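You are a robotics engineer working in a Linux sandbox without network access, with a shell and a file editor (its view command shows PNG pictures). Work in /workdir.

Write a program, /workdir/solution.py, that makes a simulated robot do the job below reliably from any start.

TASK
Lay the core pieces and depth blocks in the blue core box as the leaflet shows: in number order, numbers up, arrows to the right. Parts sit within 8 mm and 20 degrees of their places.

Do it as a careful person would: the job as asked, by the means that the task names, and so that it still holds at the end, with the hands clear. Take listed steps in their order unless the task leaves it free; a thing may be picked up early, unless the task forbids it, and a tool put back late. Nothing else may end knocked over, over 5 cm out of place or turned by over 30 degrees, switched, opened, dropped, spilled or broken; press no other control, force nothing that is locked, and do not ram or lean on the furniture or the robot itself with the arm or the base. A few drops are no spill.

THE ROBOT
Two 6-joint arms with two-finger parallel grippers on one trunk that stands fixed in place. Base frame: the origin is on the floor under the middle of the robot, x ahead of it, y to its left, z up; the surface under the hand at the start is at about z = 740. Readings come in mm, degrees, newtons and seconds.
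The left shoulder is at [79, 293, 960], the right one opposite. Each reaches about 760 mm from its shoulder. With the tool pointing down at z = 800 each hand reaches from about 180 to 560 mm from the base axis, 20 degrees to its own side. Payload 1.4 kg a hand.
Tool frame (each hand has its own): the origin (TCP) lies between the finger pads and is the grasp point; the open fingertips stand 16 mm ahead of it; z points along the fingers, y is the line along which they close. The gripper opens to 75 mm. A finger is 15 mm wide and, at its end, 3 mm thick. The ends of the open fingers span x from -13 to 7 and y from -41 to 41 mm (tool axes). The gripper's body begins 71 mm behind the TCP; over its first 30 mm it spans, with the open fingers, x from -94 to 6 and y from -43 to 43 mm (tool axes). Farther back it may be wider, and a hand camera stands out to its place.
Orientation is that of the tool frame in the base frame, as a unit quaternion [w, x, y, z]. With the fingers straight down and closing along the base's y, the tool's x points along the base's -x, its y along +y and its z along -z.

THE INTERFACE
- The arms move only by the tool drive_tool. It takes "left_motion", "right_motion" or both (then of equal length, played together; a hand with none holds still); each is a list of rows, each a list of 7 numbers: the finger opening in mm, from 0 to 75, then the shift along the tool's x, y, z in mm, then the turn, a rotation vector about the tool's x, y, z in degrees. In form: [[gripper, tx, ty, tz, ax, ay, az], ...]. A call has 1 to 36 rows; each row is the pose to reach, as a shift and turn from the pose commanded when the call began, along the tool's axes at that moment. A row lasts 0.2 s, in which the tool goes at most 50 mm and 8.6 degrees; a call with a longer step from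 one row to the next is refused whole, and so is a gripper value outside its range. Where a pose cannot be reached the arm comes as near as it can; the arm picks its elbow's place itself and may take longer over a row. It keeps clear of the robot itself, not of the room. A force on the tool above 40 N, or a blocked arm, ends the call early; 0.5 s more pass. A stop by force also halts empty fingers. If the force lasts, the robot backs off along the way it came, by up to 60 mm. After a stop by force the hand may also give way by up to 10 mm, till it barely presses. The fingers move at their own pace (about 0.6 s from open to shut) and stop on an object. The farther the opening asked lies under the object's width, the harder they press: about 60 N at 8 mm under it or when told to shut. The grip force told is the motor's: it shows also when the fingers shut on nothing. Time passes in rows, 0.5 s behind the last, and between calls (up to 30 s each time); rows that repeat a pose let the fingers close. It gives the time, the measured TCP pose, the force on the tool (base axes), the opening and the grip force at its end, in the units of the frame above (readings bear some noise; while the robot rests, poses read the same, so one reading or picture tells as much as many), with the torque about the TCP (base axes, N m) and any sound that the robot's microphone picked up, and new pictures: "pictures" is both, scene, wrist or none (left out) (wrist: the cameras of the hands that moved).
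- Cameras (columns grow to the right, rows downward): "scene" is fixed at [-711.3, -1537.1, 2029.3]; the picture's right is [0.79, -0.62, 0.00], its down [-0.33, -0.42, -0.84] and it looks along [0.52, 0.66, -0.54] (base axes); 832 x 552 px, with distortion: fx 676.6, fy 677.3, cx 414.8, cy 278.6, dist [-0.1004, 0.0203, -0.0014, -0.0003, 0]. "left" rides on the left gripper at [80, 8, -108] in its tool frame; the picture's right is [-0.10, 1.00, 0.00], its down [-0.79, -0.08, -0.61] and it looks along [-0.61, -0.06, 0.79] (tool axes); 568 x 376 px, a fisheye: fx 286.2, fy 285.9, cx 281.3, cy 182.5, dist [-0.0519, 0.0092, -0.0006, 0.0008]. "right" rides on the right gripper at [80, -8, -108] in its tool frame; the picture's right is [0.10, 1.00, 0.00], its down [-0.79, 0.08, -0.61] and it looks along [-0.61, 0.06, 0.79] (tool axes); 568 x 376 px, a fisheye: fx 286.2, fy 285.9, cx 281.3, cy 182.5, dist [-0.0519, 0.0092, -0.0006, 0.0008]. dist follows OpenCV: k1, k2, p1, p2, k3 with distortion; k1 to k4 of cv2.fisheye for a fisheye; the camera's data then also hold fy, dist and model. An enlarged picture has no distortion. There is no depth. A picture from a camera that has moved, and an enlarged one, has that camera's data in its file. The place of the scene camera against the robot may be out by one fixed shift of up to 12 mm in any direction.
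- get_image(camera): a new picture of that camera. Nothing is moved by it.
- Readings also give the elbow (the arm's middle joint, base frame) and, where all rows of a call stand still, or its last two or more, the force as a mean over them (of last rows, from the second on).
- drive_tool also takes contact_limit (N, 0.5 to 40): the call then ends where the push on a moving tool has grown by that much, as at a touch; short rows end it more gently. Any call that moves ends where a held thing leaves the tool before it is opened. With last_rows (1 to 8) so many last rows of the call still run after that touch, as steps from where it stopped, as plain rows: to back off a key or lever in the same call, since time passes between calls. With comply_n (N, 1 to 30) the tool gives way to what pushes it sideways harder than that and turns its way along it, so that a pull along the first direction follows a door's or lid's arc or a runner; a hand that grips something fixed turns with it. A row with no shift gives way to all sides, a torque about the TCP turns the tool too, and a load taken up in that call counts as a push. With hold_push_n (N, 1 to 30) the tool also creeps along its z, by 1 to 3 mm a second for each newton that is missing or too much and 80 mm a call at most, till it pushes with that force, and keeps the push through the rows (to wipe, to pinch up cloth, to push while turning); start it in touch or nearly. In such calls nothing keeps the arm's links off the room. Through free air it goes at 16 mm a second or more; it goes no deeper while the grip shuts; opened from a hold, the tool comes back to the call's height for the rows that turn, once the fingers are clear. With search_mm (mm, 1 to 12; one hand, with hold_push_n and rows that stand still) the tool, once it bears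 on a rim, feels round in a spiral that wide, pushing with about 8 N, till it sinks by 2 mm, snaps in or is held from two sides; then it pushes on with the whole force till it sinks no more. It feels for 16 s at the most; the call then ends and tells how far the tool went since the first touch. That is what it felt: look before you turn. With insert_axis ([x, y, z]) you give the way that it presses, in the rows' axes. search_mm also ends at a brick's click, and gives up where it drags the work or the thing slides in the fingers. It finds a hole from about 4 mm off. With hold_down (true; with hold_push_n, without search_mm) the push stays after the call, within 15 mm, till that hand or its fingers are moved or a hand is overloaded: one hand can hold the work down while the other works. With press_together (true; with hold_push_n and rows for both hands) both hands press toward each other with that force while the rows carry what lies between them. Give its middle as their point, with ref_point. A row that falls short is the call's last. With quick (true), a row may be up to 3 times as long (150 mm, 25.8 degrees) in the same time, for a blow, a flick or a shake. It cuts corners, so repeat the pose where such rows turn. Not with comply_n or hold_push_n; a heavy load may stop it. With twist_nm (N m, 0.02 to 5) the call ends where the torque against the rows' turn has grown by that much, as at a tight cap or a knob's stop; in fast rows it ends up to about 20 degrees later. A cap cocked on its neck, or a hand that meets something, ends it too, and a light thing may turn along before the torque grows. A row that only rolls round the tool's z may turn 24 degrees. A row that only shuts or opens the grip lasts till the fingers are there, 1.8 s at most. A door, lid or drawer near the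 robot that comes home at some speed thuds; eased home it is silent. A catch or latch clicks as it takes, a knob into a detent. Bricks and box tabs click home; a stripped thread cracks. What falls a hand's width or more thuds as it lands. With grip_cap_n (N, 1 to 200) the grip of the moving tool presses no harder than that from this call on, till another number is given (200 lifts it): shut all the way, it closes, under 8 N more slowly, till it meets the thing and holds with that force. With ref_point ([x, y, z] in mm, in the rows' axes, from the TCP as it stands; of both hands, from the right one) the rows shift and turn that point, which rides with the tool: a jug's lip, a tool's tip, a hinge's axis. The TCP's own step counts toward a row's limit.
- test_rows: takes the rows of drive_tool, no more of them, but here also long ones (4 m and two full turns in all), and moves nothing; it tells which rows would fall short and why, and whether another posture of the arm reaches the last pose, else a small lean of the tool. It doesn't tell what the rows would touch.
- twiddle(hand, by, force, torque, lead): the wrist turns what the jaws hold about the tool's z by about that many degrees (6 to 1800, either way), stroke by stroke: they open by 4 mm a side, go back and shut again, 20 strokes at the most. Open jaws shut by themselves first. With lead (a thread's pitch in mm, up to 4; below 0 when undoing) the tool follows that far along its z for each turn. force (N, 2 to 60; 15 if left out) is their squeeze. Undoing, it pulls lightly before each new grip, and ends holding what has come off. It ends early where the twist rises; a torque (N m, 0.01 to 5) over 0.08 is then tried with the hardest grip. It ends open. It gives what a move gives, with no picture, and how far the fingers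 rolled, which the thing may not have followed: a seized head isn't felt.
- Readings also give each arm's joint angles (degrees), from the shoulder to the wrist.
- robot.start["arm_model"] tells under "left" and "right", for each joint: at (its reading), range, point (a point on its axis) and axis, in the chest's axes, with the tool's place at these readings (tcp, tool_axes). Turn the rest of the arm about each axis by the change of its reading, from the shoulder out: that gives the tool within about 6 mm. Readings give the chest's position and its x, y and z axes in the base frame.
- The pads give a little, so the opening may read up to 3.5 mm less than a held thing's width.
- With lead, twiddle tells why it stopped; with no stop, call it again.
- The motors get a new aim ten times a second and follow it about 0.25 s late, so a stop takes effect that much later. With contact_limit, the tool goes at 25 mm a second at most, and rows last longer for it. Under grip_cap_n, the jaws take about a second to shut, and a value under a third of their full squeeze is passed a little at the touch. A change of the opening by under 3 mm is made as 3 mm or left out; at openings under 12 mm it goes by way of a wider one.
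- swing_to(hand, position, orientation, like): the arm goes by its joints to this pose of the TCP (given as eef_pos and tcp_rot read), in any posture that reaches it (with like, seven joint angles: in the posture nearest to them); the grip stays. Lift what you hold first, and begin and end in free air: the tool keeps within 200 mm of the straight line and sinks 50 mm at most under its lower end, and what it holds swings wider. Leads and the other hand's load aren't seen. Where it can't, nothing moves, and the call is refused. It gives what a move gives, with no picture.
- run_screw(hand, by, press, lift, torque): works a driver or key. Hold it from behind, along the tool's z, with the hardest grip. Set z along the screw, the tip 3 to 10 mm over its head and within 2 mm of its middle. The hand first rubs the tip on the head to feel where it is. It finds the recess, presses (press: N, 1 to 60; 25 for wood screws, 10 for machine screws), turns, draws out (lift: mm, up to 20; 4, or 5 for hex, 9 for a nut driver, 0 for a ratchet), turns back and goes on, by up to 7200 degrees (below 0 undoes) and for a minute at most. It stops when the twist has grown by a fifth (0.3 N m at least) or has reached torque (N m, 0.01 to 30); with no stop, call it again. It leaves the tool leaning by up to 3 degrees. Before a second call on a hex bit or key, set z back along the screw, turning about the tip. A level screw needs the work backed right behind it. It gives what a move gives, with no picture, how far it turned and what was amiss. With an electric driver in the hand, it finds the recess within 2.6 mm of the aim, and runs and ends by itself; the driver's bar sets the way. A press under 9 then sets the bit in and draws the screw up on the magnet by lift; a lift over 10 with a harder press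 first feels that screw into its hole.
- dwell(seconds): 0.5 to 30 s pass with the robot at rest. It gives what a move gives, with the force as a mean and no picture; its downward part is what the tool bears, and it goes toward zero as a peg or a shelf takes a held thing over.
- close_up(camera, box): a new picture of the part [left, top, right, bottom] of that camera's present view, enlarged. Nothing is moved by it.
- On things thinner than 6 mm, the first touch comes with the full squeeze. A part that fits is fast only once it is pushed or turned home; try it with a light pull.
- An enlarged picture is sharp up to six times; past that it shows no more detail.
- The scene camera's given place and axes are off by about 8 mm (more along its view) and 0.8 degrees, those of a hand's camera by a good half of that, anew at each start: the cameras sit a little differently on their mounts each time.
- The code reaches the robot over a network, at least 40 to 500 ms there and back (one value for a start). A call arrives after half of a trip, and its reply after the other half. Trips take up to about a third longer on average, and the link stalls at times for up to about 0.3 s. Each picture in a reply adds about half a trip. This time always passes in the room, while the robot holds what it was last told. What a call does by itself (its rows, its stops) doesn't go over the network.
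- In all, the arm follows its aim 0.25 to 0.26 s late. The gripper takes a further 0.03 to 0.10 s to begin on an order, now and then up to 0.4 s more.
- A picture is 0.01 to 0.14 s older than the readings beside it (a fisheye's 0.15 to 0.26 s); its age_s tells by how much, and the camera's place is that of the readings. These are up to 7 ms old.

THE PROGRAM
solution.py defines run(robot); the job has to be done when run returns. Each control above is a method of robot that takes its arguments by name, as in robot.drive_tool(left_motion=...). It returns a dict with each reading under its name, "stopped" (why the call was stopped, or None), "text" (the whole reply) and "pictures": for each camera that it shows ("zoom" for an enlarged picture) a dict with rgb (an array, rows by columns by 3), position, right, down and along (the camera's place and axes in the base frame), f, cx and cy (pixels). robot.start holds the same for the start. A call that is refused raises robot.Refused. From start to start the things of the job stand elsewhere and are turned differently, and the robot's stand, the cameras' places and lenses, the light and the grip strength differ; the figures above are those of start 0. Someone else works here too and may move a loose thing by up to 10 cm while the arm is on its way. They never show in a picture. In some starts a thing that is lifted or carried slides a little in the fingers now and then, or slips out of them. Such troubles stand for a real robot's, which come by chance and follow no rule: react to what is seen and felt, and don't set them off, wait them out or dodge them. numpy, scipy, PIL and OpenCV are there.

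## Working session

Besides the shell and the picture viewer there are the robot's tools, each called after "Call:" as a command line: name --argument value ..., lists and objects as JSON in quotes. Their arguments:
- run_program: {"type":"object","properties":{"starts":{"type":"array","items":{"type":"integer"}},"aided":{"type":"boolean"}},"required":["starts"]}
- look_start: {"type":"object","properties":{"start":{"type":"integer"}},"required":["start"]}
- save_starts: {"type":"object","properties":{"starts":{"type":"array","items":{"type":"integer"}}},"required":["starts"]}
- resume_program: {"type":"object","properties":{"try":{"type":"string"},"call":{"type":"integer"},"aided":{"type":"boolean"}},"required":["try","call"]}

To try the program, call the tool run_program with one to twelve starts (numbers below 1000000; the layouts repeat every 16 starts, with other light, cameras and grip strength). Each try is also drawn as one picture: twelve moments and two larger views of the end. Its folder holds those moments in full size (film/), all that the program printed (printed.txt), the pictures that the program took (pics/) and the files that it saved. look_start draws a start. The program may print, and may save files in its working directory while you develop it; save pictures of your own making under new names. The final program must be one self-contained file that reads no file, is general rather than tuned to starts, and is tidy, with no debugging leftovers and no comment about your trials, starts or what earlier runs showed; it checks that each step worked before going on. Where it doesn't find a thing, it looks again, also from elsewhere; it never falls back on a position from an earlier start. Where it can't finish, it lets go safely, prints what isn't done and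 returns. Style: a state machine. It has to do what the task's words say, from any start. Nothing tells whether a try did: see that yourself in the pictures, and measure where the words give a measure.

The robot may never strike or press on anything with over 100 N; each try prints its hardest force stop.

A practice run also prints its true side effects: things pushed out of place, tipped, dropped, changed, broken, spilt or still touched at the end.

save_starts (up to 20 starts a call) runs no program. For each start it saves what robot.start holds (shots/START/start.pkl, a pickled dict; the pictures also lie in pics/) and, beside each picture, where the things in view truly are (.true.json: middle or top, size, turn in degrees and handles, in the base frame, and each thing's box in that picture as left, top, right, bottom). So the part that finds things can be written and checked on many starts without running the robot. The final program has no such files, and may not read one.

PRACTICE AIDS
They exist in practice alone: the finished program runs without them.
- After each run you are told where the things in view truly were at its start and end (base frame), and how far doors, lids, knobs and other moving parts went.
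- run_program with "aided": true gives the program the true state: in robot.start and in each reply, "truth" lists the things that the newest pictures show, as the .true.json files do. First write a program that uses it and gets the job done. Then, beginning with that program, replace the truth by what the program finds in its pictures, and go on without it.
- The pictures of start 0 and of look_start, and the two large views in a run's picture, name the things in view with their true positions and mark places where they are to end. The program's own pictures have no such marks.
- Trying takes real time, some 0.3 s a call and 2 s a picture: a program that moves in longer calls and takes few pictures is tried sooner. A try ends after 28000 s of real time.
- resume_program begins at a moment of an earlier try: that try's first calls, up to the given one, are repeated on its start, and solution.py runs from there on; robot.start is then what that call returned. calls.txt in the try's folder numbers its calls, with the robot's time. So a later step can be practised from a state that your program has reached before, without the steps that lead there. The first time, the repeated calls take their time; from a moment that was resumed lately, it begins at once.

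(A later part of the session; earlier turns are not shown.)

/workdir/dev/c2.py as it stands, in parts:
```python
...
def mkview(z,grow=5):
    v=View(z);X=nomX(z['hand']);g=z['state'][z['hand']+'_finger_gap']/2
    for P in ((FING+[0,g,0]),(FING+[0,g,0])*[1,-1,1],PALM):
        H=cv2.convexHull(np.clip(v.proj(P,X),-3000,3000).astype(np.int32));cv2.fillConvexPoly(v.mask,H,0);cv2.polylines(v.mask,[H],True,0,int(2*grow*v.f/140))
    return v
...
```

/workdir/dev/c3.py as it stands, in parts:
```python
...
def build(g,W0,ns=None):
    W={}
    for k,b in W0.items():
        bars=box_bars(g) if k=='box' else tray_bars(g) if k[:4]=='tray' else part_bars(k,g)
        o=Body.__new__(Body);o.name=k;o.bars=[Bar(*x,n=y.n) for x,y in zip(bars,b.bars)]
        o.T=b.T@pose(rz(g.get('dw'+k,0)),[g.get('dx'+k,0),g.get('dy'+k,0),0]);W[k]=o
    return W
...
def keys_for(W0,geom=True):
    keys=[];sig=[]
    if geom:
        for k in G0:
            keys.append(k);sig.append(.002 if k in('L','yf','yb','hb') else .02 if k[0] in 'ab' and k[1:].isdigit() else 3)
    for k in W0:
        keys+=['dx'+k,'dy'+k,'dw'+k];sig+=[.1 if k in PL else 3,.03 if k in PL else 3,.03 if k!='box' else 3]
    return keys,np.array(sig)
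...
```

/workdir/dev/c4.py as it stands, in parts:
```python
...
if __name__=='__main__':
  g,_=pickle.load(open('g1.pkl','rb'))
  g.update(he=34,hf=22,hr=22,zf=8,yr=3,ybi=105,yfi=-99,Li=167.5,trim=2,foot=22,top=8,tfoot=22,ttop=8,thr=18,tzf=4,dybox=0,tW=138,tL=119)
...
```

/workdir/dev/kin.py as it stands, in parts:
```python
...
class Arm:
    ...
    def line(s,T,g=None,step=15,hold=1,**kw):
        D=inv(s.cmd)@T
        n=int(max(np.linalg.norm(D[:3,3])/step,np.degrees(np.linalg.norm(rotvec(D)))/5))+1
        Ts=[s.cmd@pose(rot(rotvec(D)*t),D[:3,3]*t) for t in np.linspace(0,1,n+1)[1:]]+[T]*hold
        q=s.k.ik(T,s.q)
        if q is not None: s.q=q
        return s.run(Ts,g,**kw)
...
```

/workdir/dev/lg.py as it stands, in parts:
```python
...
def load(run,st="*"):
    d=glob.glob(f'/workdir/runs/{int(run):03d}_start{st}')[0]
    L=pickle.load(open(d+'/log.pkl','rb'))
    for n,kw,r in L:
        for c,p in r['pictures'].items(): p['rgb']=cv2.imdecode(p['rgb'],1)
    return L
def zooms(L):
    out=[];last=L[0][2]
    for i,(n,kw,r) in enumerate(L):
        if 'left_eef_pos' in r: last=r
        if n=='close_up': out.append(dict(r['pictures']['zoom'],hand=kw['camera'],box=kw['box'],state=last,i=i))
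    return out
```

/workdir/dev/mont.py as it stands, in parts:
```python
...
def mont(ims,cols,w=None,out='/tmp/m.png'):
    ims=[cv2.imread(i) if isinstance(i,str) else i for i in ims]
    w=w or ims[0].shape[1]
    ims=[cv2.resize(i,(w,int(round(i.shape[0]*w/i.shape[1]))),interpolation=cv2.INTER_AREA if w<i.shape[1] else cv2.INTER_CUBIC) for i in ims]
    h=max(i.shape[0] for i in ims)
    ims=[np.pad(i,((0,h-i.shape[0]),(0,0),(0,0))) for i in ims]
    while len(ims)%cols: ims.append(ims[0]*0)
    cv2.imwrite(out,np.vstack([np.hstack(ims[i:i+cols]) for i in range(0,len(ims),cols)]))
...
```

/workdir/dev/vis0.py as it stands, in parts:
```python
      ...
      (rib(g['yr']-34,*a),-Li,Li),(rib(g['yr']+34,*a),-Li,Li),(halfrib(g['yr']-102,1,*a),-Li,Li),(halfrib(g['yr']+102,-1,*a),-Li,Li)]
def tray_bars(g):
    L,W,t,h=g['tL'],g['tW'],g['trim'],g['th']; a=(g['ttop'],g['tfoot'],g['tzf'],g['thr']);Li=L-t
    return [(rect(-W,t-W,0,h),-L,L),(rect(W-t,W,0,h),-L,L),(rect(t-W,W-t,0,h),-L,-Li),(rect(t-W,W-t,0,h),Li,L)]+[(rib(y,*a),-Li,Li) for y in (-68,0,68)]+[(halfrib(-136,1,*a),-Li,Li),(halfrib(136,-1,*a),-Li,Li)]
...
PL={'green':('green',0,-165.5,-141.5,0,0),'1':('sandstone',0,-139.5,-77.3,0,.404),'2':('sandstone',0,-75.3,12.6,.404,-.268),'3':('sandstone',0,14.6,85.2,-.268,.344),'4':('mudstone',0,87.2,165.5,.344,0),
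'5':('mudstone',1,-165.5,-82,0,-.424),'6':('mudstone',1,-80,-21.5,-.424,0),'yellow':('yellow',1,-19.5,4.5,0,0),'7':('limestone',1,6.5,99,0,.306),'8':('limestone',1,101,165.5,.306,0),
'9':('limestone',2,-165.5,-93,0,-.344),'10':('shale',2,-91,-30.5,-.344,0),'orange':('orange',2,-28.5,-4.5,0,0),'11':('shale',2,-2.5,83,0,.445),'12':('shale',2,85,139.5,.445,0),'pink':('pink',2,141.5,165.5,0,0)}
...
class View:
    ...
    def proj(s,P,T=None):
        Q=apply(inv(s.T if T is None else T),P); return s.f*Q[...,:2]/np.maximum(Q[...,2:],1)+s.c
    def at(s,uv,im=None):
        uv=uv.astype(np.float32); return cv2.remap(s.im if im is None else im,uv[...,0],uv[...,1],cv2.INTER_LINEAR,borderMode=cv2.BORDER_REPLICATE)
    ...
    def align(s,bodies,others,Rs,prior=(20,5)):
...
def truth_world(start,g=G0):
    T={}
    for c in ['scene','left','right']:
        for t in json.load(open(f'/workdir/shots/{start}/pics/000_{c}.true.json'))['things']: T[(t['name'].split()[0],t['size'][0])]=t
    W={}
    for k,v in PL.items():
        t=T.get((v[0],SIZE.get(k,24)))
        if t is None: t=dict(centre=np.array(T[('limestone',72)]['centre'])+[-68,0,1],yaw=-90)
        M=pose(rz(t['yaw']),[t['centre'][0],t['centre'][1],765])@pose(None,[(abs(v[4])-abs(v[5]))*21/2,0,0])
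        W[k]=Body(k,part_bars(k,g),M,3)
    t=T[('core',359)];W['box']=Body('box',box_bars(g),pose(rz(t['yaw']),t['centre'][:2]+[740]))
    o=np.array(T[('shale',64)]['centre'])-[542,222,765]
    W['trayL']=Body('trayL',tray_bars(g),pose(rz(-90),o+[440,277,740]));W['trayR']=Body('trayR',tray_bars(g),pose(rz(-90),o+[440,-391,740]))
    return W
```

View /tmp/m.png

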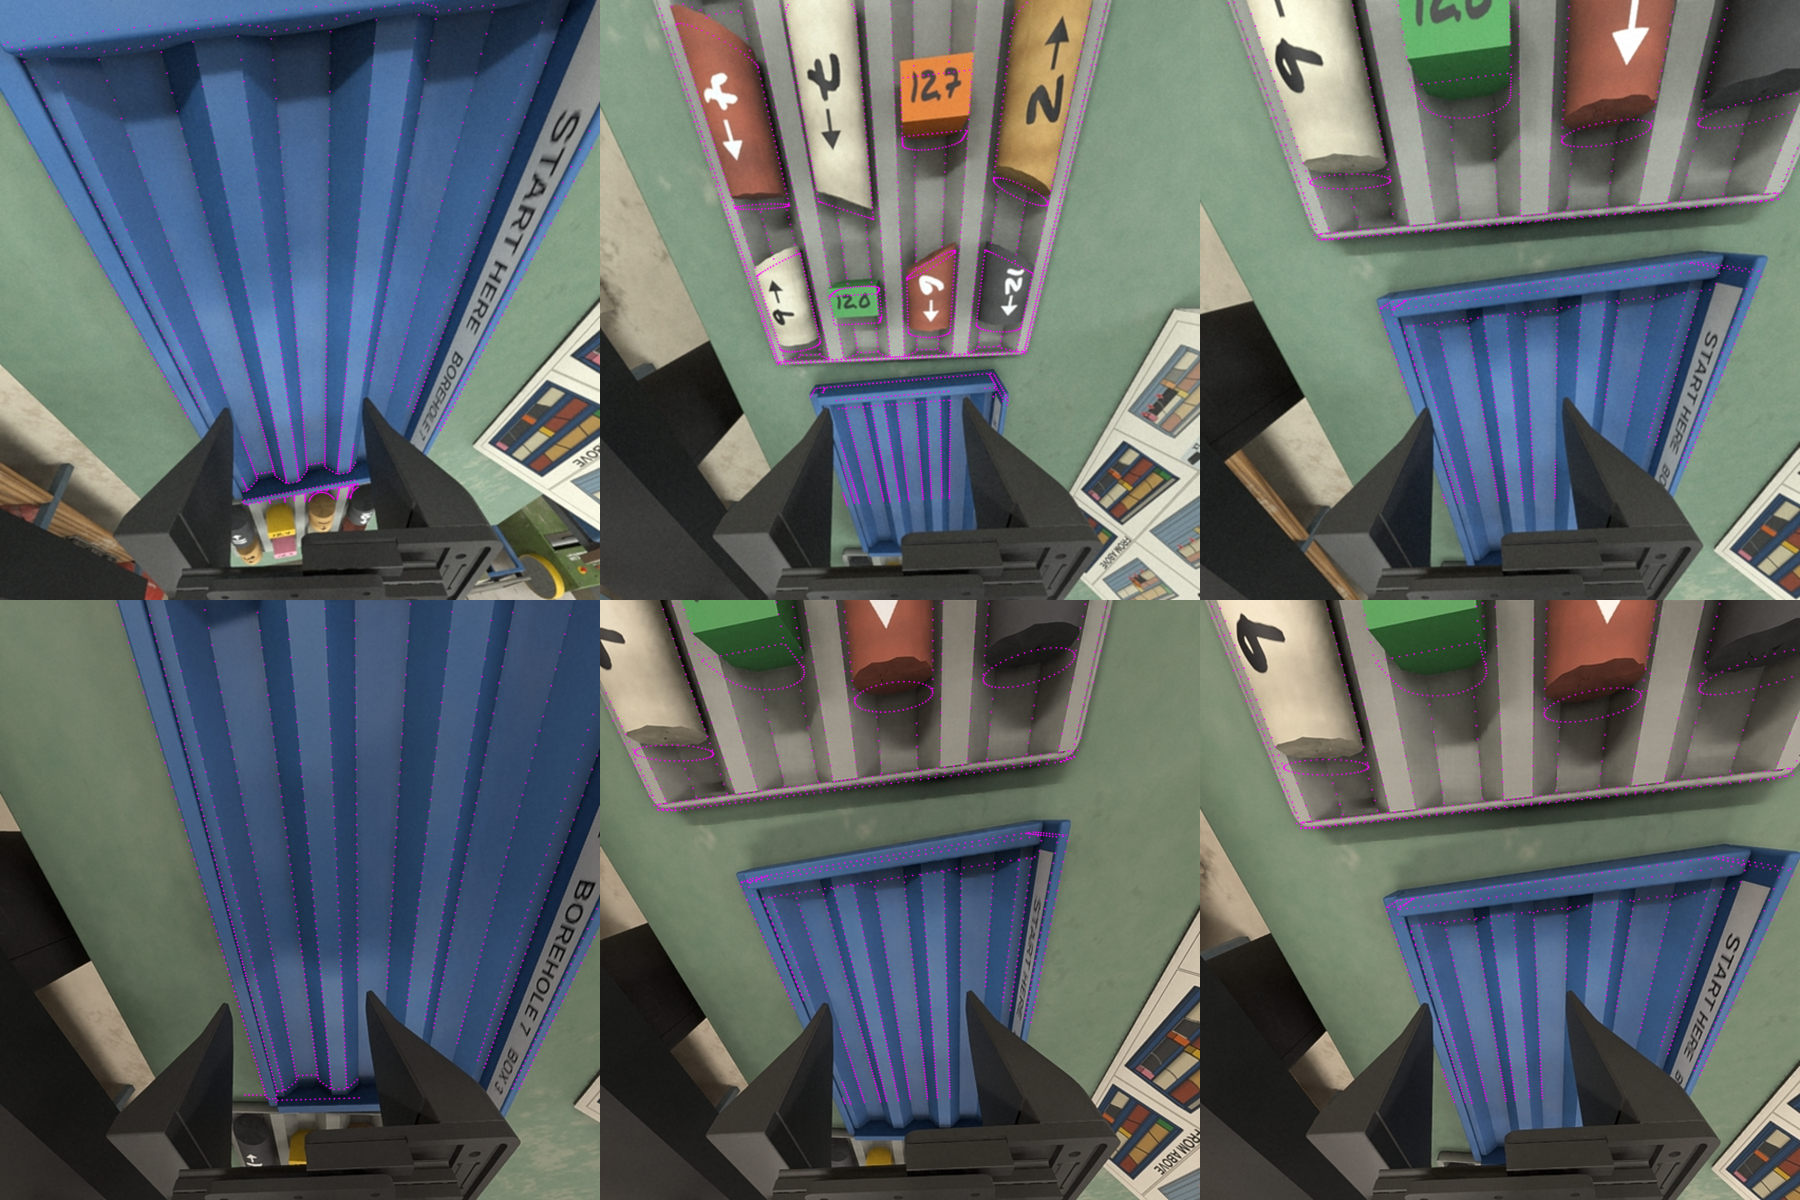

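```bash
cd /workdir/dev; sed -i "s/^def tray_bars(g):/def tray_bars(g,k='trayR'):/; s/L,W,t,h=g\['tL'\]/L,W,t,h=g['tL2' if k=='trayL' else 'tL']/; s/tL=120,/tL=120,tL2=128,/; s/Body('trayL',tray_bars(g)/Body('trayL',tray_bars(g,'trayL')/" vis0.py; sed -i "s/tray_bars(g) if/tray_bars(g,k) if/" c3.py
cat > c7.py <<'EOF'
from c4 import *
g,Ts,Q=pickle.load(open('g2_0.pkl','rb'));g['tL2']=128;W=build(g,truth_world(0,g));B=list(W.values())
Z=[z for z in zooms(load(7,0)) if z['box'][0]!=150]+zooms(load(6));T6=pickle.load(open('T6.pkl','rb'))
Z=zooms(load(6));ims=[]
for i in (1,3,18,20):
    v=mkview(Z[i]);v.T=T6[i];print(v.align([b for k,b in W.items() if k in PL],B,[6,4,3,2,2]))
    # top view at rim height
    y0=100 if i<10 else -570
    X,Y=np.meshgrid(np.arange(y0,y0+360,.5),np.arange(280,600,.5));P=np.stack([Y,X,X*0+758],-1)
    im=v.at(v.proj(P),v.rgb)[...,::-1].copy()
    for y in range(y0,y0+360,10):
        cv2.line(im,((y-y0)*2,300),((y-y0)*2,320),(0,0,255),1)
        if y%50==0: cv2.putText(im,str(y),((y-y0)*2-15,295),0,.5,(0,0,255))
    ims.append(im[200:420])
mont(ims,2,720)
EOF
python3 c7.py
```

```text
(np.float64(0.9481481481481482), np.float64(0.22691597267200958), 540)
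(np.float64(0.8904109589041096), np.float64(0.2409541338045482), 584)
(np.float64(0.8710217755443886), np.float64(0.28504696046360656), 597)
(np.float64(0.8851590106007067), np.float64(0.22612698651192994), 566)
```

View /tmp/m.png

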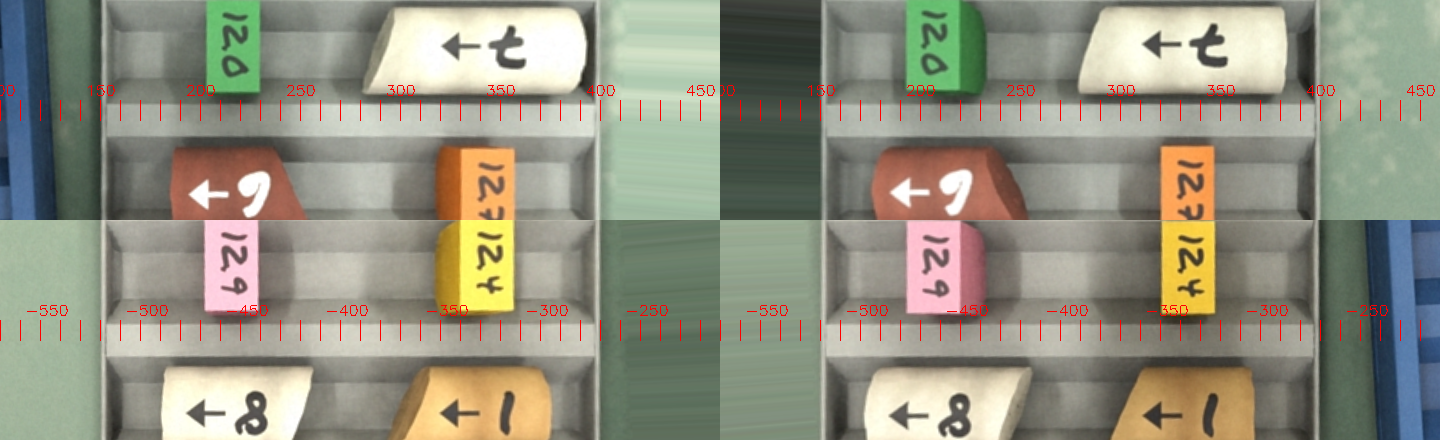

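```bash
cd /workdir/dev; sed -i "s/tL=120,tL2=128,/tL=125,/; s/g\['tL2' if k=='trayL' else 'tL'\]/g['tL']/; s/\[440,277,740\]/[440,275,740]/; s/\[440,-391,740\]/[440,-395,740]/; s/+\[-68,0,1\]/+[-68,-4,1]/" vis0.py
sed -i "s/g,_=pickle.load(open('g1.pkl','rb'))/g=pickle.load(open('g2_0.pkl','rb'))[0]/; s/g.update(he=34.*/g.update(tL=125)/; s/g2_{st}/g3_{st}/" c4.py; sed -i 's/g2_/g3_/' c5.py; sed -i 's/sig+=\[.1 if k in PL else 3/sig+=[(.1 if k!="pink" else 3) if k in PL else 3/' c3.py
python3 c4.py | grep -v '^\[' | grep -v '^ 0' | cut -c1-1100; sed -i "s/for key in .*/for key in ((0,'left'),(14,'left')):/" c5.py; python3 c5.py
```

```text
0 left [-0.5  2.  -2.4  2.5  0.6  0.9 -0.4 -0.8 -9.5  0.1 -0.4 -0.5] [0.9 0.9 0.9 0.9 0.8 0.9 0.9 0.9 0.9 0.7 0.7 0.9 0.9 0.9 0.8 0.9 0.7 0.8
0 right [-0.4  0.6 -0.4  0.5 -0.5  0.5  0.   1.1  1.4  0.2 -0.4  0.1] [0.9 1.  0.8 0.9 0.9 0.9 0.9 0.9 0.9 0.9 0.9 0.8 0.9 0.9 0.9 0.9 0.9 0.8
0.9142665487546439 {'L': 179.5, 'Li': 168.18, 'yf': -111.0, 'yfi': -97.67, 'yb': 111.0, 'ybi': 106.02, 'he': 34.95, 'hf': 23.46, 'hb': 60.0, 'hr': 22.45, 'zf': 8.25, 'top': 8.16, 'foot': 21.91, 'yr': 3.69, 'tL': 124.81, 'tW': 138.72, 'trim': 2.74, 'th': 17.62, 'thr': 18.04, 'ttop': 8.13, 'tfoot': 22.0, 'tzf': 4.02, 'r': 21.0, 'bw': 21.12, 'bh': 23.1, 'bl': 12.1, 'l1': 61.15, 'a1': -0.0, 'b1': 0.44, 'l2': 85.58, 'a2': 0.44, 'b2': -0.21, 'l3': 69.2, 'a3': -0.29, 'b3': 0.37, 'l4': 77.91, 'a4': 0.37, 'b4': -0.0, 'l5': 81.97, 'a5': -0.06, 'b5': -0.44, 'l6': 57.07, 'a6': -0.44, 'b6': 0.0, 'l7': 91.37, 'a7': -0.01, 'b7': 0.33, 'l8': 64.26, 'a8': 0.32, 'b8': 0.01, 'l9': 72.3, 'a9': -0.01, 'b9': -0.37, 'l10': 59.13, 'a10': -0.37, 'b10': -0.0, 'l11': 85.01, 'a11': 0.0, 'b11': 0.49, 'l12': 52.93, 'a12': 0.49, 'b12': 0.01, 'dxbox': 0.19, 'dybox': -1.15, 'dwbox': 0.16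, 'dxtrayL': -0.47, 'dytrayL': -0.05, 'dwtrayL': 0.0, 'dxtrayR': 0.23, 'dytrayR': -0.01, 'dwtrayR': 0.0}
3 left [-0.4  0.5 -0.6  0.9 -0.6 -1.4  0.8 -0.3 -4.4 -0.4  0.4 -0.4] [0.8 0.9 0.9 0.9 0.8 0.9 0.8 0.9 0.8 0.9 0.9 0.7 0.9 0.9 0.8 0.8 0.7 0.8
3 right [ 0.2 -0.5  1.6 -2.2  0.3  1.2  0.7  0.7 -6.7 -0.   0.4 -0.2] [0.8 0.9 0.7 0.8 0.7 0.9 0.6 0.8 0.8 0.9 0.9 0.8 0.8 0.8 0.8 0.8 0.8 0.9
0.9228088189377281 {'L': 179.5, 'Li': 168.12, 'yf': -111.0, 'yfi': -97.57, 'yb': 111.0, 'ybi': 106.13, 'he': 35.25, 'hf': 23.96, 'hb': 60.0, 'hr': 22.7, 'zf': 8.46, 'top': 8.2, 'foot': 21.9, 'yr': 3.55, 'tL': 124.82, 'tW': 138.85, 'trim': 2.82, 'th': 17.64, 'thr': 18.23, 'ttop': 8.19, 'tfoot': 22.02, 'tzf': 4.14, 'r': 21.0, 'bw': 21.1, 'bh': 23.19, 'bl': 12.09, 'l1': 61.24, 'a1': -0.0, 'b1': 0.44, 'l2': 85.52, 'a2': 0.44, 'b2': -0.26, 'l3': 69.2, 'a3': -0.3, 'b3': 0.37, 'l4': 77.72, 'a4': 0.36, 'b4': 0.01, 'l5': 82.04, 'a5': -0.05, 'b5': -0.44, 'l6': 57.09, 'a6': -0.45, 'b6': -0.0, 'l7': 91.39, 'a7': -0.01, 'b7': 0.33, 'l8': 64.34, 'a8': 0.32, 'b8': 0.01, 'l9': 72.26, 'a9': -0.0, 'b9': -0.37, 'l10': 59.05, 'a10': -0.37, 'b10': -0.0, 'l11': 84.17, 'a11': 0.03, 'b11': 0.49, 'l12': 52.87, 'a12': 0.47, 'b12': 0.01, 'dxbox': -0.09, 'dybox': -0.19, 'dwbox': -0.39, 'dxtrayL': -0.33, 'dytrayL': -0.11, 'dwtrayL': 0.01, 'dxtrayR': 0.22, 'dytrayR': 0.01, 'dwtrayR': 0.01}
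14 left [-1.2  0.2  0.1  3.7 -2.  -4.2  4.3 -0.1 -2.4  0.3  2.3 -3.3] [0.9 0.8 0.7 0.9 0.7 0.8 0.4 0.7 0.8 0.9 0.8 0.7 0.7 0.8 0.7 0.8 0.6 0.9
14 right [-1.   0.6 -0.1  0.1 -1.4  1.5  0.2 -1.2 -7.1  0.5 -0.1  1.4] [0.7 0.9 0.8 0.9 0.8 0.9 0.9 0.9 0.8 0.9 0.8 0.8 0.7 0.9 0.8 0.9 0.9 0.8
0.9280940709870257 {'L': 179.5, 'Li': 168.29, 'yf': -111.0, 'yfi': -97.68, 'yb': 111.0, 'ybi': 105.73, 'he': 35.09, 'hf': 23.35, 'hb': 60.0, 'hr': 22.33, 'zf': 8.21, 'top': 8.11, 'foot': 21.95, 'yr': 3.74, 'tL': 124.74, 'tW': 138.68, 'trim': 2.67, 'th': 17.55, 'thr': 18.0, 'ttop': 8.11, 'tfoot': 22.02, 'tzf': 3.99, 'r': 20.98, 'bw': 21.1, 'bh': 23.2, 'bl': 12.05, 'l1': 61.11, 'a1': 0.0, 'b1': 0.44, 'l2': 85.46, 'a2': 0.45, 'b2': -0.21, 'l3': 69.0, 'a3': -0.29, 'b3': 0.37, 'l4': 77.76, 'a4': 0.36, 'b4': -0.0, 'l5': 83.01, 'a5': -0.01, 'b5': -0.44, 'l6': 57.11, 'a6': -0.44, 'b6': 0.0, 'l7': 91.13, 'a7': -0.0, 'b7': 0.33, 'l8': 64.1, 'a8': 0.32, 'b8': -0.0, 'l9': 72.01, 'a9': -0.0, 'b9': -0.36, 'l10': 59.01, 'a10': -0.37, 'b10': -0.0, 'l11': 84.86, 'a11': 0.0, 'b11': 0.49, 'l12': 52.87, 'a12': 0.49, 'b12': 0.01, 'dxbox': -0.32, 'dybox': -0.9, 'dwbox': 0.41, 'dxtrayL': -0.48, 'dytrayL': -0.07, 'dwtrayL': 0.02, 'dxtrayR': 0.13, 'dytrayR': -0.01, 'dwtrayR': 0.02}
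(0, 'left')
15 [ 44.  44.  74.  45.  87. -44.] [-0.8  1.4 -2.   3.6  0.7  0.2] [ 0.7 11.4 -3.6] [2.5 1.7 1.1] 0.9
17 [ 10.  37.  86.  57.  90. -80.] [-0.7  2.  -3.3  3.8  0.4  0.5] [-0.9  6.4  1.1] [0.8 2.3 1.2] 0.9
19 [ 12.  21. 116.  44.  90. -78.] [-1.   1.5 -2.4  3.2  0.5  0.2] [-0.7  7.1  1.5] [0.9 2.2 1.2] 0.92
21 [ 18.  29. 103.  48.  90. -72.] [-1.   1.4 -2.5  3.3  0.5  0.2] [0.1 8.2 1.9] [1.1 2.  1.2] 0.93
23 [ 11.  40.  85.  53.  75. 101.] [ 0.   1.3 -2.6  3.2  0.8  1.1] [ 0.   1.8 -0.3] [1.1 2.  1. ] 0.94
25 [ 23.  34.  71.  74.  90. -66.] [-0.9  2.  -3.2  3.7  0.6  0.3] [-0.   8.9  1.4] [1.5 2.  1.3] 0.94
27 [ -2.  24. 111.  35. 100.  86.] [ 0.4  1.4 -2.   2.7  0.2  1.3] [-0.6 -2.  -1.6] [-0.1  1.8  1. ] 0.9
29 [-3. 37. 71. 73. 75. 87.] [ 0.2  1.7 -3.   3.1  0.4  1.3] [ 0.1 -0.5  0.4] [0.4 2.1 1. ] 0.91
31 [ -2.  22. 113.  45. 100.  88.] [ 0.2  1.4 -2.1  2.7  0.2  1.4] [ 0.2 -0.6  0.3] [0.2 1.7 1.2] 0.93
35 [ 44.  63.  40.  76. 104. -47.] [-0.8  2.3 -4.2  4.3  0.8  0.3] [ 1.4 10.6  1.2] [2.2 1.1 1.1] 0.9
37 [-10.  26.  84.  70.  90.  80.] [ 0.3  1.7 -2.6  2.8  0.2  1.4] [ 0.2 -1.6  0.5] [-0.1  2.   1.1] 0.89
39 [ 18.  35.  95.  41.  93. -71.] [-1.   1.4 -2.5  3.5  0.3  0.3] [-1.3  8.7 -0.2] [1.  2.2 1.3] 0.94
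41 [ 24.  50.  72.  52.  77. 115.] [-1.1  0.9 -1.8  3.3  1.   0.2] [ 1.5 12.8 -2.1] [1.8 1.8 1.4] 0.92
45 [  4.  32.  86.  62.  90. -86.] [-0.3  2.1 -3.4  3.6  0.4  0.7] [-0.9  3.2  1.2] [0.6 2.3 1. ] 0.88
47 [ 31.  63.  38.  79.  90. -60.] [-0.8  3.4 -6.5  5.5  0.6  0.3] [-0.3  9.5  1. ] [1.7 1.8 1. ] 0.92
49 [ 27.  28.  81.  65.  77. -62.] [-0.9  1.6 -2.3  3.6  0.6 -0. ] [-1.3  9.8 -0.4] [1.8 2.3 1. ] 0.9
51 [ 14.  39.  75.  66.  90. -76.] [-0.7  2.1 -3.7  3.9  0.5  0.5] [-0.5  6.9  1.7] [1.  2.2 1.2] 0.91
53 [  5.  15. 123.  30.  76. -82.] [-0.7  1.7 -2.4  3.4  0.3  0.3] [-2.1  5.  -1.6] [0.5 2.8 1. ] 0.87
56 [ 40.  47.  69.  65.  90. -50.] [-1.2  1.3 -2.2  3.4  0.7  0.1] [ 1.9 12.4  1.3] [2.2 1.5 1.2] 0.92
59 [ 40.  46.  69.  64.  90. -50.] [-0.9  1.3 -2.3  3.4  0.7  0.1] [ 1.2 10.5  1.5] [2.1 1.4 1. ] 0.91
62 [ 40.  46.  69.  64.  90. -50.] [-1.1  1.4 -2.3  3.3  0.7  0. ] [ 2.2 11.7  1.3] [2.1 1.4 1.1] 0.91
65 [ 40.  47.  69.  65.  90. -50.] [-1.   1.3 -2.2  3.4  0.7  0.1] [ 1.2 11.4  1. ] [2.2 1.5 1.1] 0.91
68 [ 40.  46.  69.  65.  90. -50.] [-0.9  1.3 -2.2  3.4  0.8  0.1] [ 1.  11.   1.5] [2.2 1.4 1. ] 0.91
71 [ 40.  47.  69.  64.  90. -50.] [-1.   1.4 -2.2  3.3  0.7  0. ] [ 1.5 11.3  0.7] [2.1 1.5 1.1] 0.91
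74 [ 40.  46.  69.  64.  90. -50.] [-0.9  1.3 -2.3  3.3  0.8  0.1] [ 1.3 10.5  1.4] [2.1 1.4 1. ] 0.91
77 [ 39.  47.  69.  65.  90. -50.] [-1.2  1.4 -2.3  3.4  0.7  0.1] [ 2.2 12.5  1.1] [2.2 1.5 1.3] 0.92
2 [-10.  27.  83.  74.  66.  79.] [ 0.1  1.7 -2.7  2.9  0.2  1.2] [ 1.4 -0.1  1.5] [-0.1  2.4  1. ] 0.92
3 [-10.  27.  83.  74.  66.  79.] [ 0.2  1.6 -2.7  2.8  0.2  1.3] [ 1.5 -0.3  1.4] [-0.1  2.3  1. ] 0.92
[0.05 0.06 0.06 0.05 0.03 0.05] [ 0.   -0.   -0.03 -0.01  0.01 -0.  ]
(14, 'left')
15 [-17.  19.  95.  57.  87.  73.] [ 0.   3.4 -4.2  4.9 -2.4  1. ] [ 0.6 -7.5 -1.2] [-3.7  3.3  0.7] 0.92
17 [ 30.  42.  71.  58.  95. -60.] [-2.7  3.6 -5.8  6.9 -2.7 -1.6] [ 0.9 16.2 -4.4] [0.1 5.4 0.8] 0.95
19 [ 21.  31.  89.  51.  94. 110.] [-1.5  3.3 -4.7  5.5 -2.2 -0.8] [-0.5  5.7 -4.5] [-0.5  4.6  0.4] 0.92
22 [ -12.    4.  124.   52.   90. -102.] [-0.5  4.4 -4.4  4.6 -2.6  0.3] [ 1.2 -4.7 -4. ] [-3.5  3.9  0.9] 0.88
24 [ 42.  19. 112.  49.  90. -48.] [-3.8  2.4 -2.9  5.1 -2.3 -2.9] [ 3.1 16.  -0.1] [1. 5. 1.] 0.91
26 [-19.  35.  93.  57.  76.  70.] [ 0.1  3.2 -5.2  5.5 -2.7  1.1] [ 5.2 -6.8  5.6] [-3.7  2.8  1.2] 0.91
30 [ 16.  39.  82.  59.  90. -74.] [-2.3  3.8 -6.2  6.6 -2.5 -0.9] [-0.2  9.5 -1.4] [-1.4  4.7  1.5] 0.92
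32 [  1.   9. 134.  37. 100. -89.] [-1.5  4.1 -4.6  5.  -2.6 -0.7] [ 0.4 -0.4 -4.1] [-2.7  4.6  1. ] 0.91
34 [ 52.  57.  50.  73.  90. -38.] [ -2.1   8.  -14.6  11.2  -2.2  -1.2] [ 7.5  8.3 -0.9] [2.2 4.6 0.9] 0.94
36 [ 18.  33.  72.  78. 100. 109.] [-1.4  3.8 -5.7  5.5 -2.1 -0.7] [ 0.   4.  -0.6] [-1.   4.3  0.9] 0.89
38 [ 22.  27. 102.  51.  90. -68.] [-2.7  3.4 -4.9  6.2 -2.4 -1.6] [-0.  10.7 -1.1] [-0.7  5.2  1.2] 0.93
40 [ 36.  41.  71.  67.  90. -55.] [-2.8  3.5 -5.7  6.7 -2.3 -1.8] [ 2.6 15.4 -0.4] [0.6 5.1 1. ] 0.91
42 [ 20.  15. 119.  37.  93. -70.] [-2.6  3.5 -4.3  5.4 -2.8 -1.8] [-0.4  8.2 -5. ] [-0.9  5.3  0.5] 0.93
44 [ 33.  16. 117.  47.  90. -57.] [-3.6  3.  -3.6  5.1 -2.3 -2.7] [ 2.2 13.2 -0.8] [0.2 5.1 1. ] 0.92
46 [  9.  12. 114.  56. 100.  99.] [-1.1  3.4 -3.7  4.  -2.4 -0.6] [-0.3 -1.4 -0.9] [-1.8  4.1  0.7] 0.9
48 [ 17.  43.  78.  61. 100. 107.] [-1.6  3.6 -6.1  6.1 -2.2 -0.6] [ 1.   5.8 -0.2] [-1.1  4.2  1.2] 0.88
50 [ 16.  37.  81.  65. 100. -74.] [-1.9  4.1 -6.5  6.7 -2.4 -1. ] [-0.   7.4 -1.8] [-1.2  4.9  1.2] 0.91
52 [ -8.  28. 101.  52.  90.  82.] [-0.3  3.3 -4.7  5.3 -2.6  0.2] [ 0.8 -5.6  1.5] [-3.1  3.5  0.6] 0.9
54 [ -5.  20.  92.  68.  90. -95.] [-1.2  4.3 -5.6  5.8 -2.5 -0.2] [-0.8  0.4 -3.1] [-3.   4.2  1.2] 0.9
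57 [ 38.  34.  91.  56.  90. -52.] [-3.3  3.  -4.3  6.  -2.4 -2.2] [ 3.4 16.4 -0.8] [0.7 5.2 1.2] 0.91
60 [ 38.  34.  91.  55.  90. -52.] [-3.   2.8 -4.2  5.9 -2.4 -2.2] [ 2.9 14.7 -0.3] [0.7 5.  0.9] 0.89
63 [ 38.  34.  91.  55.  90. -52.] [-3.3  2.8 -4.2  5.9 -2.3 -2.2] [ 3.9 16.5 -0.3] [0.7 5.  1.2] 0.89
66 [ 38.  34.  91.  56.  90. -52.] [-3.   2.9 -4.2  6.  -2.4 -2.1] [ 2.4 14.9 -0.5] [0.8 5.2 0.9] 0.89
69 [ 38.  34.  91.  56.  90. -52.] [-3.1  2.8 -4.3  6.  -2.3 -2.1] [ 2.9 15.2 -0. ] [0.7 5.1 1. ] 0.89
72 [ 38.  34.  90.  56.  90. -52.] [-3.1  2.9 -4.1  5.8 -2.4 -2.2] [ 3.2 15.4 -1.1] [0.7 5.1 1. ] 0.89
75 [ 38.  34.  91.  55.  90. -52.] [-3.   2.8 -4.2  5.9 -2.3 -2.2] [ 2.9 14.9 -0.2] [0.8 5.  0.8] 0.89
78 [ 38.  34.  91.  56.  90. -52.] [-3.2  2.9 -4.3  6.  -2.3 -2.1] [ 3.5 16.6 -0.3] [0.8 5.1 1.2] 0.9
[0.05 0.04 0.05 0.06 0.03 0.04] [-0.01 -0.07  0.12 -0.04  0.02 -0.04]
```

```bash
cd /workdir; ls; ls dev runs; wc -l dev/*.py; cat dev/kin.py
```

```text
dev
pics
runs
shots
solution.py
start0
dev:
D.pkl
T6.pkl
T7_0.pkl
T7_14.pkl
T7_3.pkl
c1.py
c2.py
c3.py
c4.py
c5.py
c6.py
c7.py
col1.py
e1.py
f1.py
f2.py
g1.pkl
g1b.pkl
g2_0.pkl
g2_14.pkl
g2_3.pkl
g3_0.pkl
g3_14.pkl
g3_3.pkl
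kin.py
lg.py
mont.py
plan.png
vis0.py

runs:
002_start2
003_start2
004_start0
005_start0
006_start0
007_start0
007_start14
007_start3
   29 dev/c1.py
   49 dev/c2.py
   54 dev/c3.py
   66 dev/c4.py
   25 dev/c5.py
    8 dev/c6.py
   15 dev/c7.py
   20 dev/col1.py
   27 dev/e1.py
   28 dev/f1.py
   12 dev/f2.py
  108 dev/kin.py
   13 dev/lg.py
   11 dev/mont.py
  125 dev/vis0.py
  590 total
import numpy as np, cv2, pickle, json
from scipy.spatial.transform import Rotation as Rot
def rot(v):
    return cv2.Rodrigues(np.asarray(v,float))[0]
def rotvec(R):
    return Rot.from_matrix(R[:3,:3]).as_rotvec()
def pose(R=None,p=(0,0,0)):
    T=np.eye(4)
    if R is not None: T[:3,:3]=R
    T[:3,3]=p
    return T
def rx(d): return rot([np.radians(d),0,0])
def ry(d): return rot([0,np.radians(d),0])
def rz(d): return rot([0,0,np.radians(d)])
DOWN=np.diag([-1.,1,-1])
inv=np.linalg.inv
def read_pose(r,h):
    w,x,y,z=r[h+'_tcp_rot']
    return pose(Rot.from_quat([x,y,z,w]).as_matrix(),r[h+'_eef_pos'])
J=[0,1,3,4,5,6]
class Kin:
    def __init__(s,start,h):
        m=start['arm_model'][h]
        C=pose(np.array(start['chest axes']).T,start['chest position'])
        s.at=np.array(m['at'])[J]; s.lim=np.array(m['range'])[J]
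        s.pt=np.array(m['point'])[J]@C[:3,:3].T+C[:3,3]; s.ax=np.array(m['axis'])[J]@C[:3,:3].T
        s.ax/=np.linalg.norm(s.ax,axis=1)[:,None]
        R=Rot.from_matrix(np.array(m['tool_axes']).T).as_matrix()
        s.T0=C@pose(R,m['tcp'])
    def fk(s,q,jac=False):
        T=np.eye(4); A=[];P=[]
        for a,p,d in zip(s.ax,s.pt,np.radians(q-s.at)):
            A.append(T[:3,:3]@a);P.append(T[:3,:3]@p+T[:3,3])
            R=rot(a*d); T=T@pose(R,p-R@p)
        T=T@s.T0
        if jac:
            A=np.array(A);P=np.array(P)
            return T,np.vstack([np.cross(A,T[:3,3]-P).T,A.T])
        return T
    def ik(s,T,q0):
        q=np.array(q0,float)
        for i in range(60):
            F,Jm=s.fk(q,True)
            e=np.r_[T[:3,3]-F[:3,3],rotvec(T[:3,:3]@F[:3,:3].T)*200]
            if np.linalg.norm(e)<0.05: return q
            Jm[3:]*=200
            d=np.degrees(np.linalg.solve(Jm.T@Jm+25*np.eye(6),Jm.T@e))
            q=np.clip(q+d*min(1,20/abs(d).max()),s.lim[:,0],s.lim[:,1])
        return None
class Arm:
    def __init__(s,robot,h):
        s.r=robot;s.h=h;s.k=Kin(robot.start,h);s.cmd=read_pose(robot.start,h);s.q=np.array(robot.start[h+'_joint angles'])[J];s.g=75;s.last=robot.start
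    def solve(s,T):
        for q6 in (s.q[5],0,-90,90):
            q=s.k.ik(T,np.r_[s.q[0],40,90,50,90,q6])
            if q is not None: return q
    def run(s,Ts,g=None,**kw):
        if g is not None: s.g=g
        for i in range(0,len(Ts),36):
            rows=[]
            for T in Ts[i:i+36]:
                D=inv(s.cmd)@T
                rows.append([float(s.g)]+D[:3,3].tolist()+np.degrees(rotvec(D)).tolist())
            s.last=s.r.drive_tool(**{s.h+'_motion':rows},**kw)
            s.cmd=Ts[i:i+36][-1]
            if s.last['stopped']: print('STOP',s.last['stopped'])
        return s.last
    def go(s,T,g=None,hold=1,**kw):
        q=s.solve(T)
        if q is None: print('unreachable',T[:3,3]); return None
        D=inv(s.cmd)@T
        n=int(max(np.linalg.norm(D[:3,3])/30,abs(q-s.q).max()/6,np.degrees(np.linalg.norm(rotvec(D)))/6))+2
        Ts=[s.k.fk(s.q+(q-s.q)*t) for t in np.linspace(0,1,n+1)[1:]]+[T]*hold
        s.q=q
        return s.run(Ts,g,**kw)
    def line(s,T,g=None,step=15,hold=1,**kw):
        D=inv(s.cmd)@T
        n=int(max(np.linalg.norm(D[:3,3])/step,np.degrees(np.linalg.norm(rotvec(D)))/5))+1
        Ts=[s.cmd@pose(rot(rotvec(D)*t),D[:3,3]*t) for t in np.linspace(0,1,n+1)[1:]]+[T]*hold
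        q=s.k.ik(T,s.q)
        if q is not None: s.q=q
        return s.run(Ts,g,**kw)
    def report(s,tag=''):
        M=read_pose(s.last,s.h)
        print(tag,s.h,'cmd',s.cmd[:3,3].round(1),'err',(M[:3,3]-s.cmd[:3,3]).round(1),np.degrees(rotvec(M[:3,:3]@s.cmd[:3,:3].T)).round(1),'dq',(np.array(s.last[s.h+'_joint angles'])[J]-s.q).round(1),'F',s.last[s.h+'_wrist_force'])
def tp(x,y,z,yaw=0,ax=0,ay=0):
    return pose(rx(ax)@ry(ay)@rz(yaw)@DOWN,[x,y,z])
class Rec:
    """records all replies"""
    def __init__(s,robot): s._r=robot; s.start=robot.start; s.log=[('start',{},robot.start)]; s.Refused=robot.Refused
    def __getattr__(s,n):
        def f(**kw):
            r=getattr(s._r,n)(**kw); s.log.append((n,kw,r)); return r
        return f
    def save(s):
        out=[]
        for n,kw,r in s.log:
            r=dict(r); r['pictures']={c:{k:(cv2.imencode('.png',v)[1] if k=='rgb' else v) for k,v in p.items()} for c,p in (r.get('pictures') or {}).items()}
            out.append((n,kw,r))
        pickle.dump(out,open('log.pkl','wb'))
CAM={'left':np.array([80,8,-108.]),'right':np.array([80,-8,-108.])}
def campose(p): return pose(np.array([p['right'],p['down'],p['along']]).T,p['position'])
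def fish_box(p,P,half):
    q=(np.asarray(P,float)-p['position'])@campose(p)[:3,:3]
    uv=cv2.fisheye.projectPoints(q.reshape(1,1,3),np.zeros(3),np.zeros(3),np.array([[p['f'],0,p['cx']],[0,p['fy'],p['cy']],[0,0,1]]),np.array(p['dist']))[0].ravel()
    h=half/np.linalg.norm(q)*p['f']
    return [int(max(0,uv[0]-h)),int(max(0,uv[1]-h)),int(min(568,uv[0]+h)),int(min(376,uv[1]+h))]
WIDE=[84,0,484,200];MID=[140,0,428,200];NEAR=[184,0,384,200]
```

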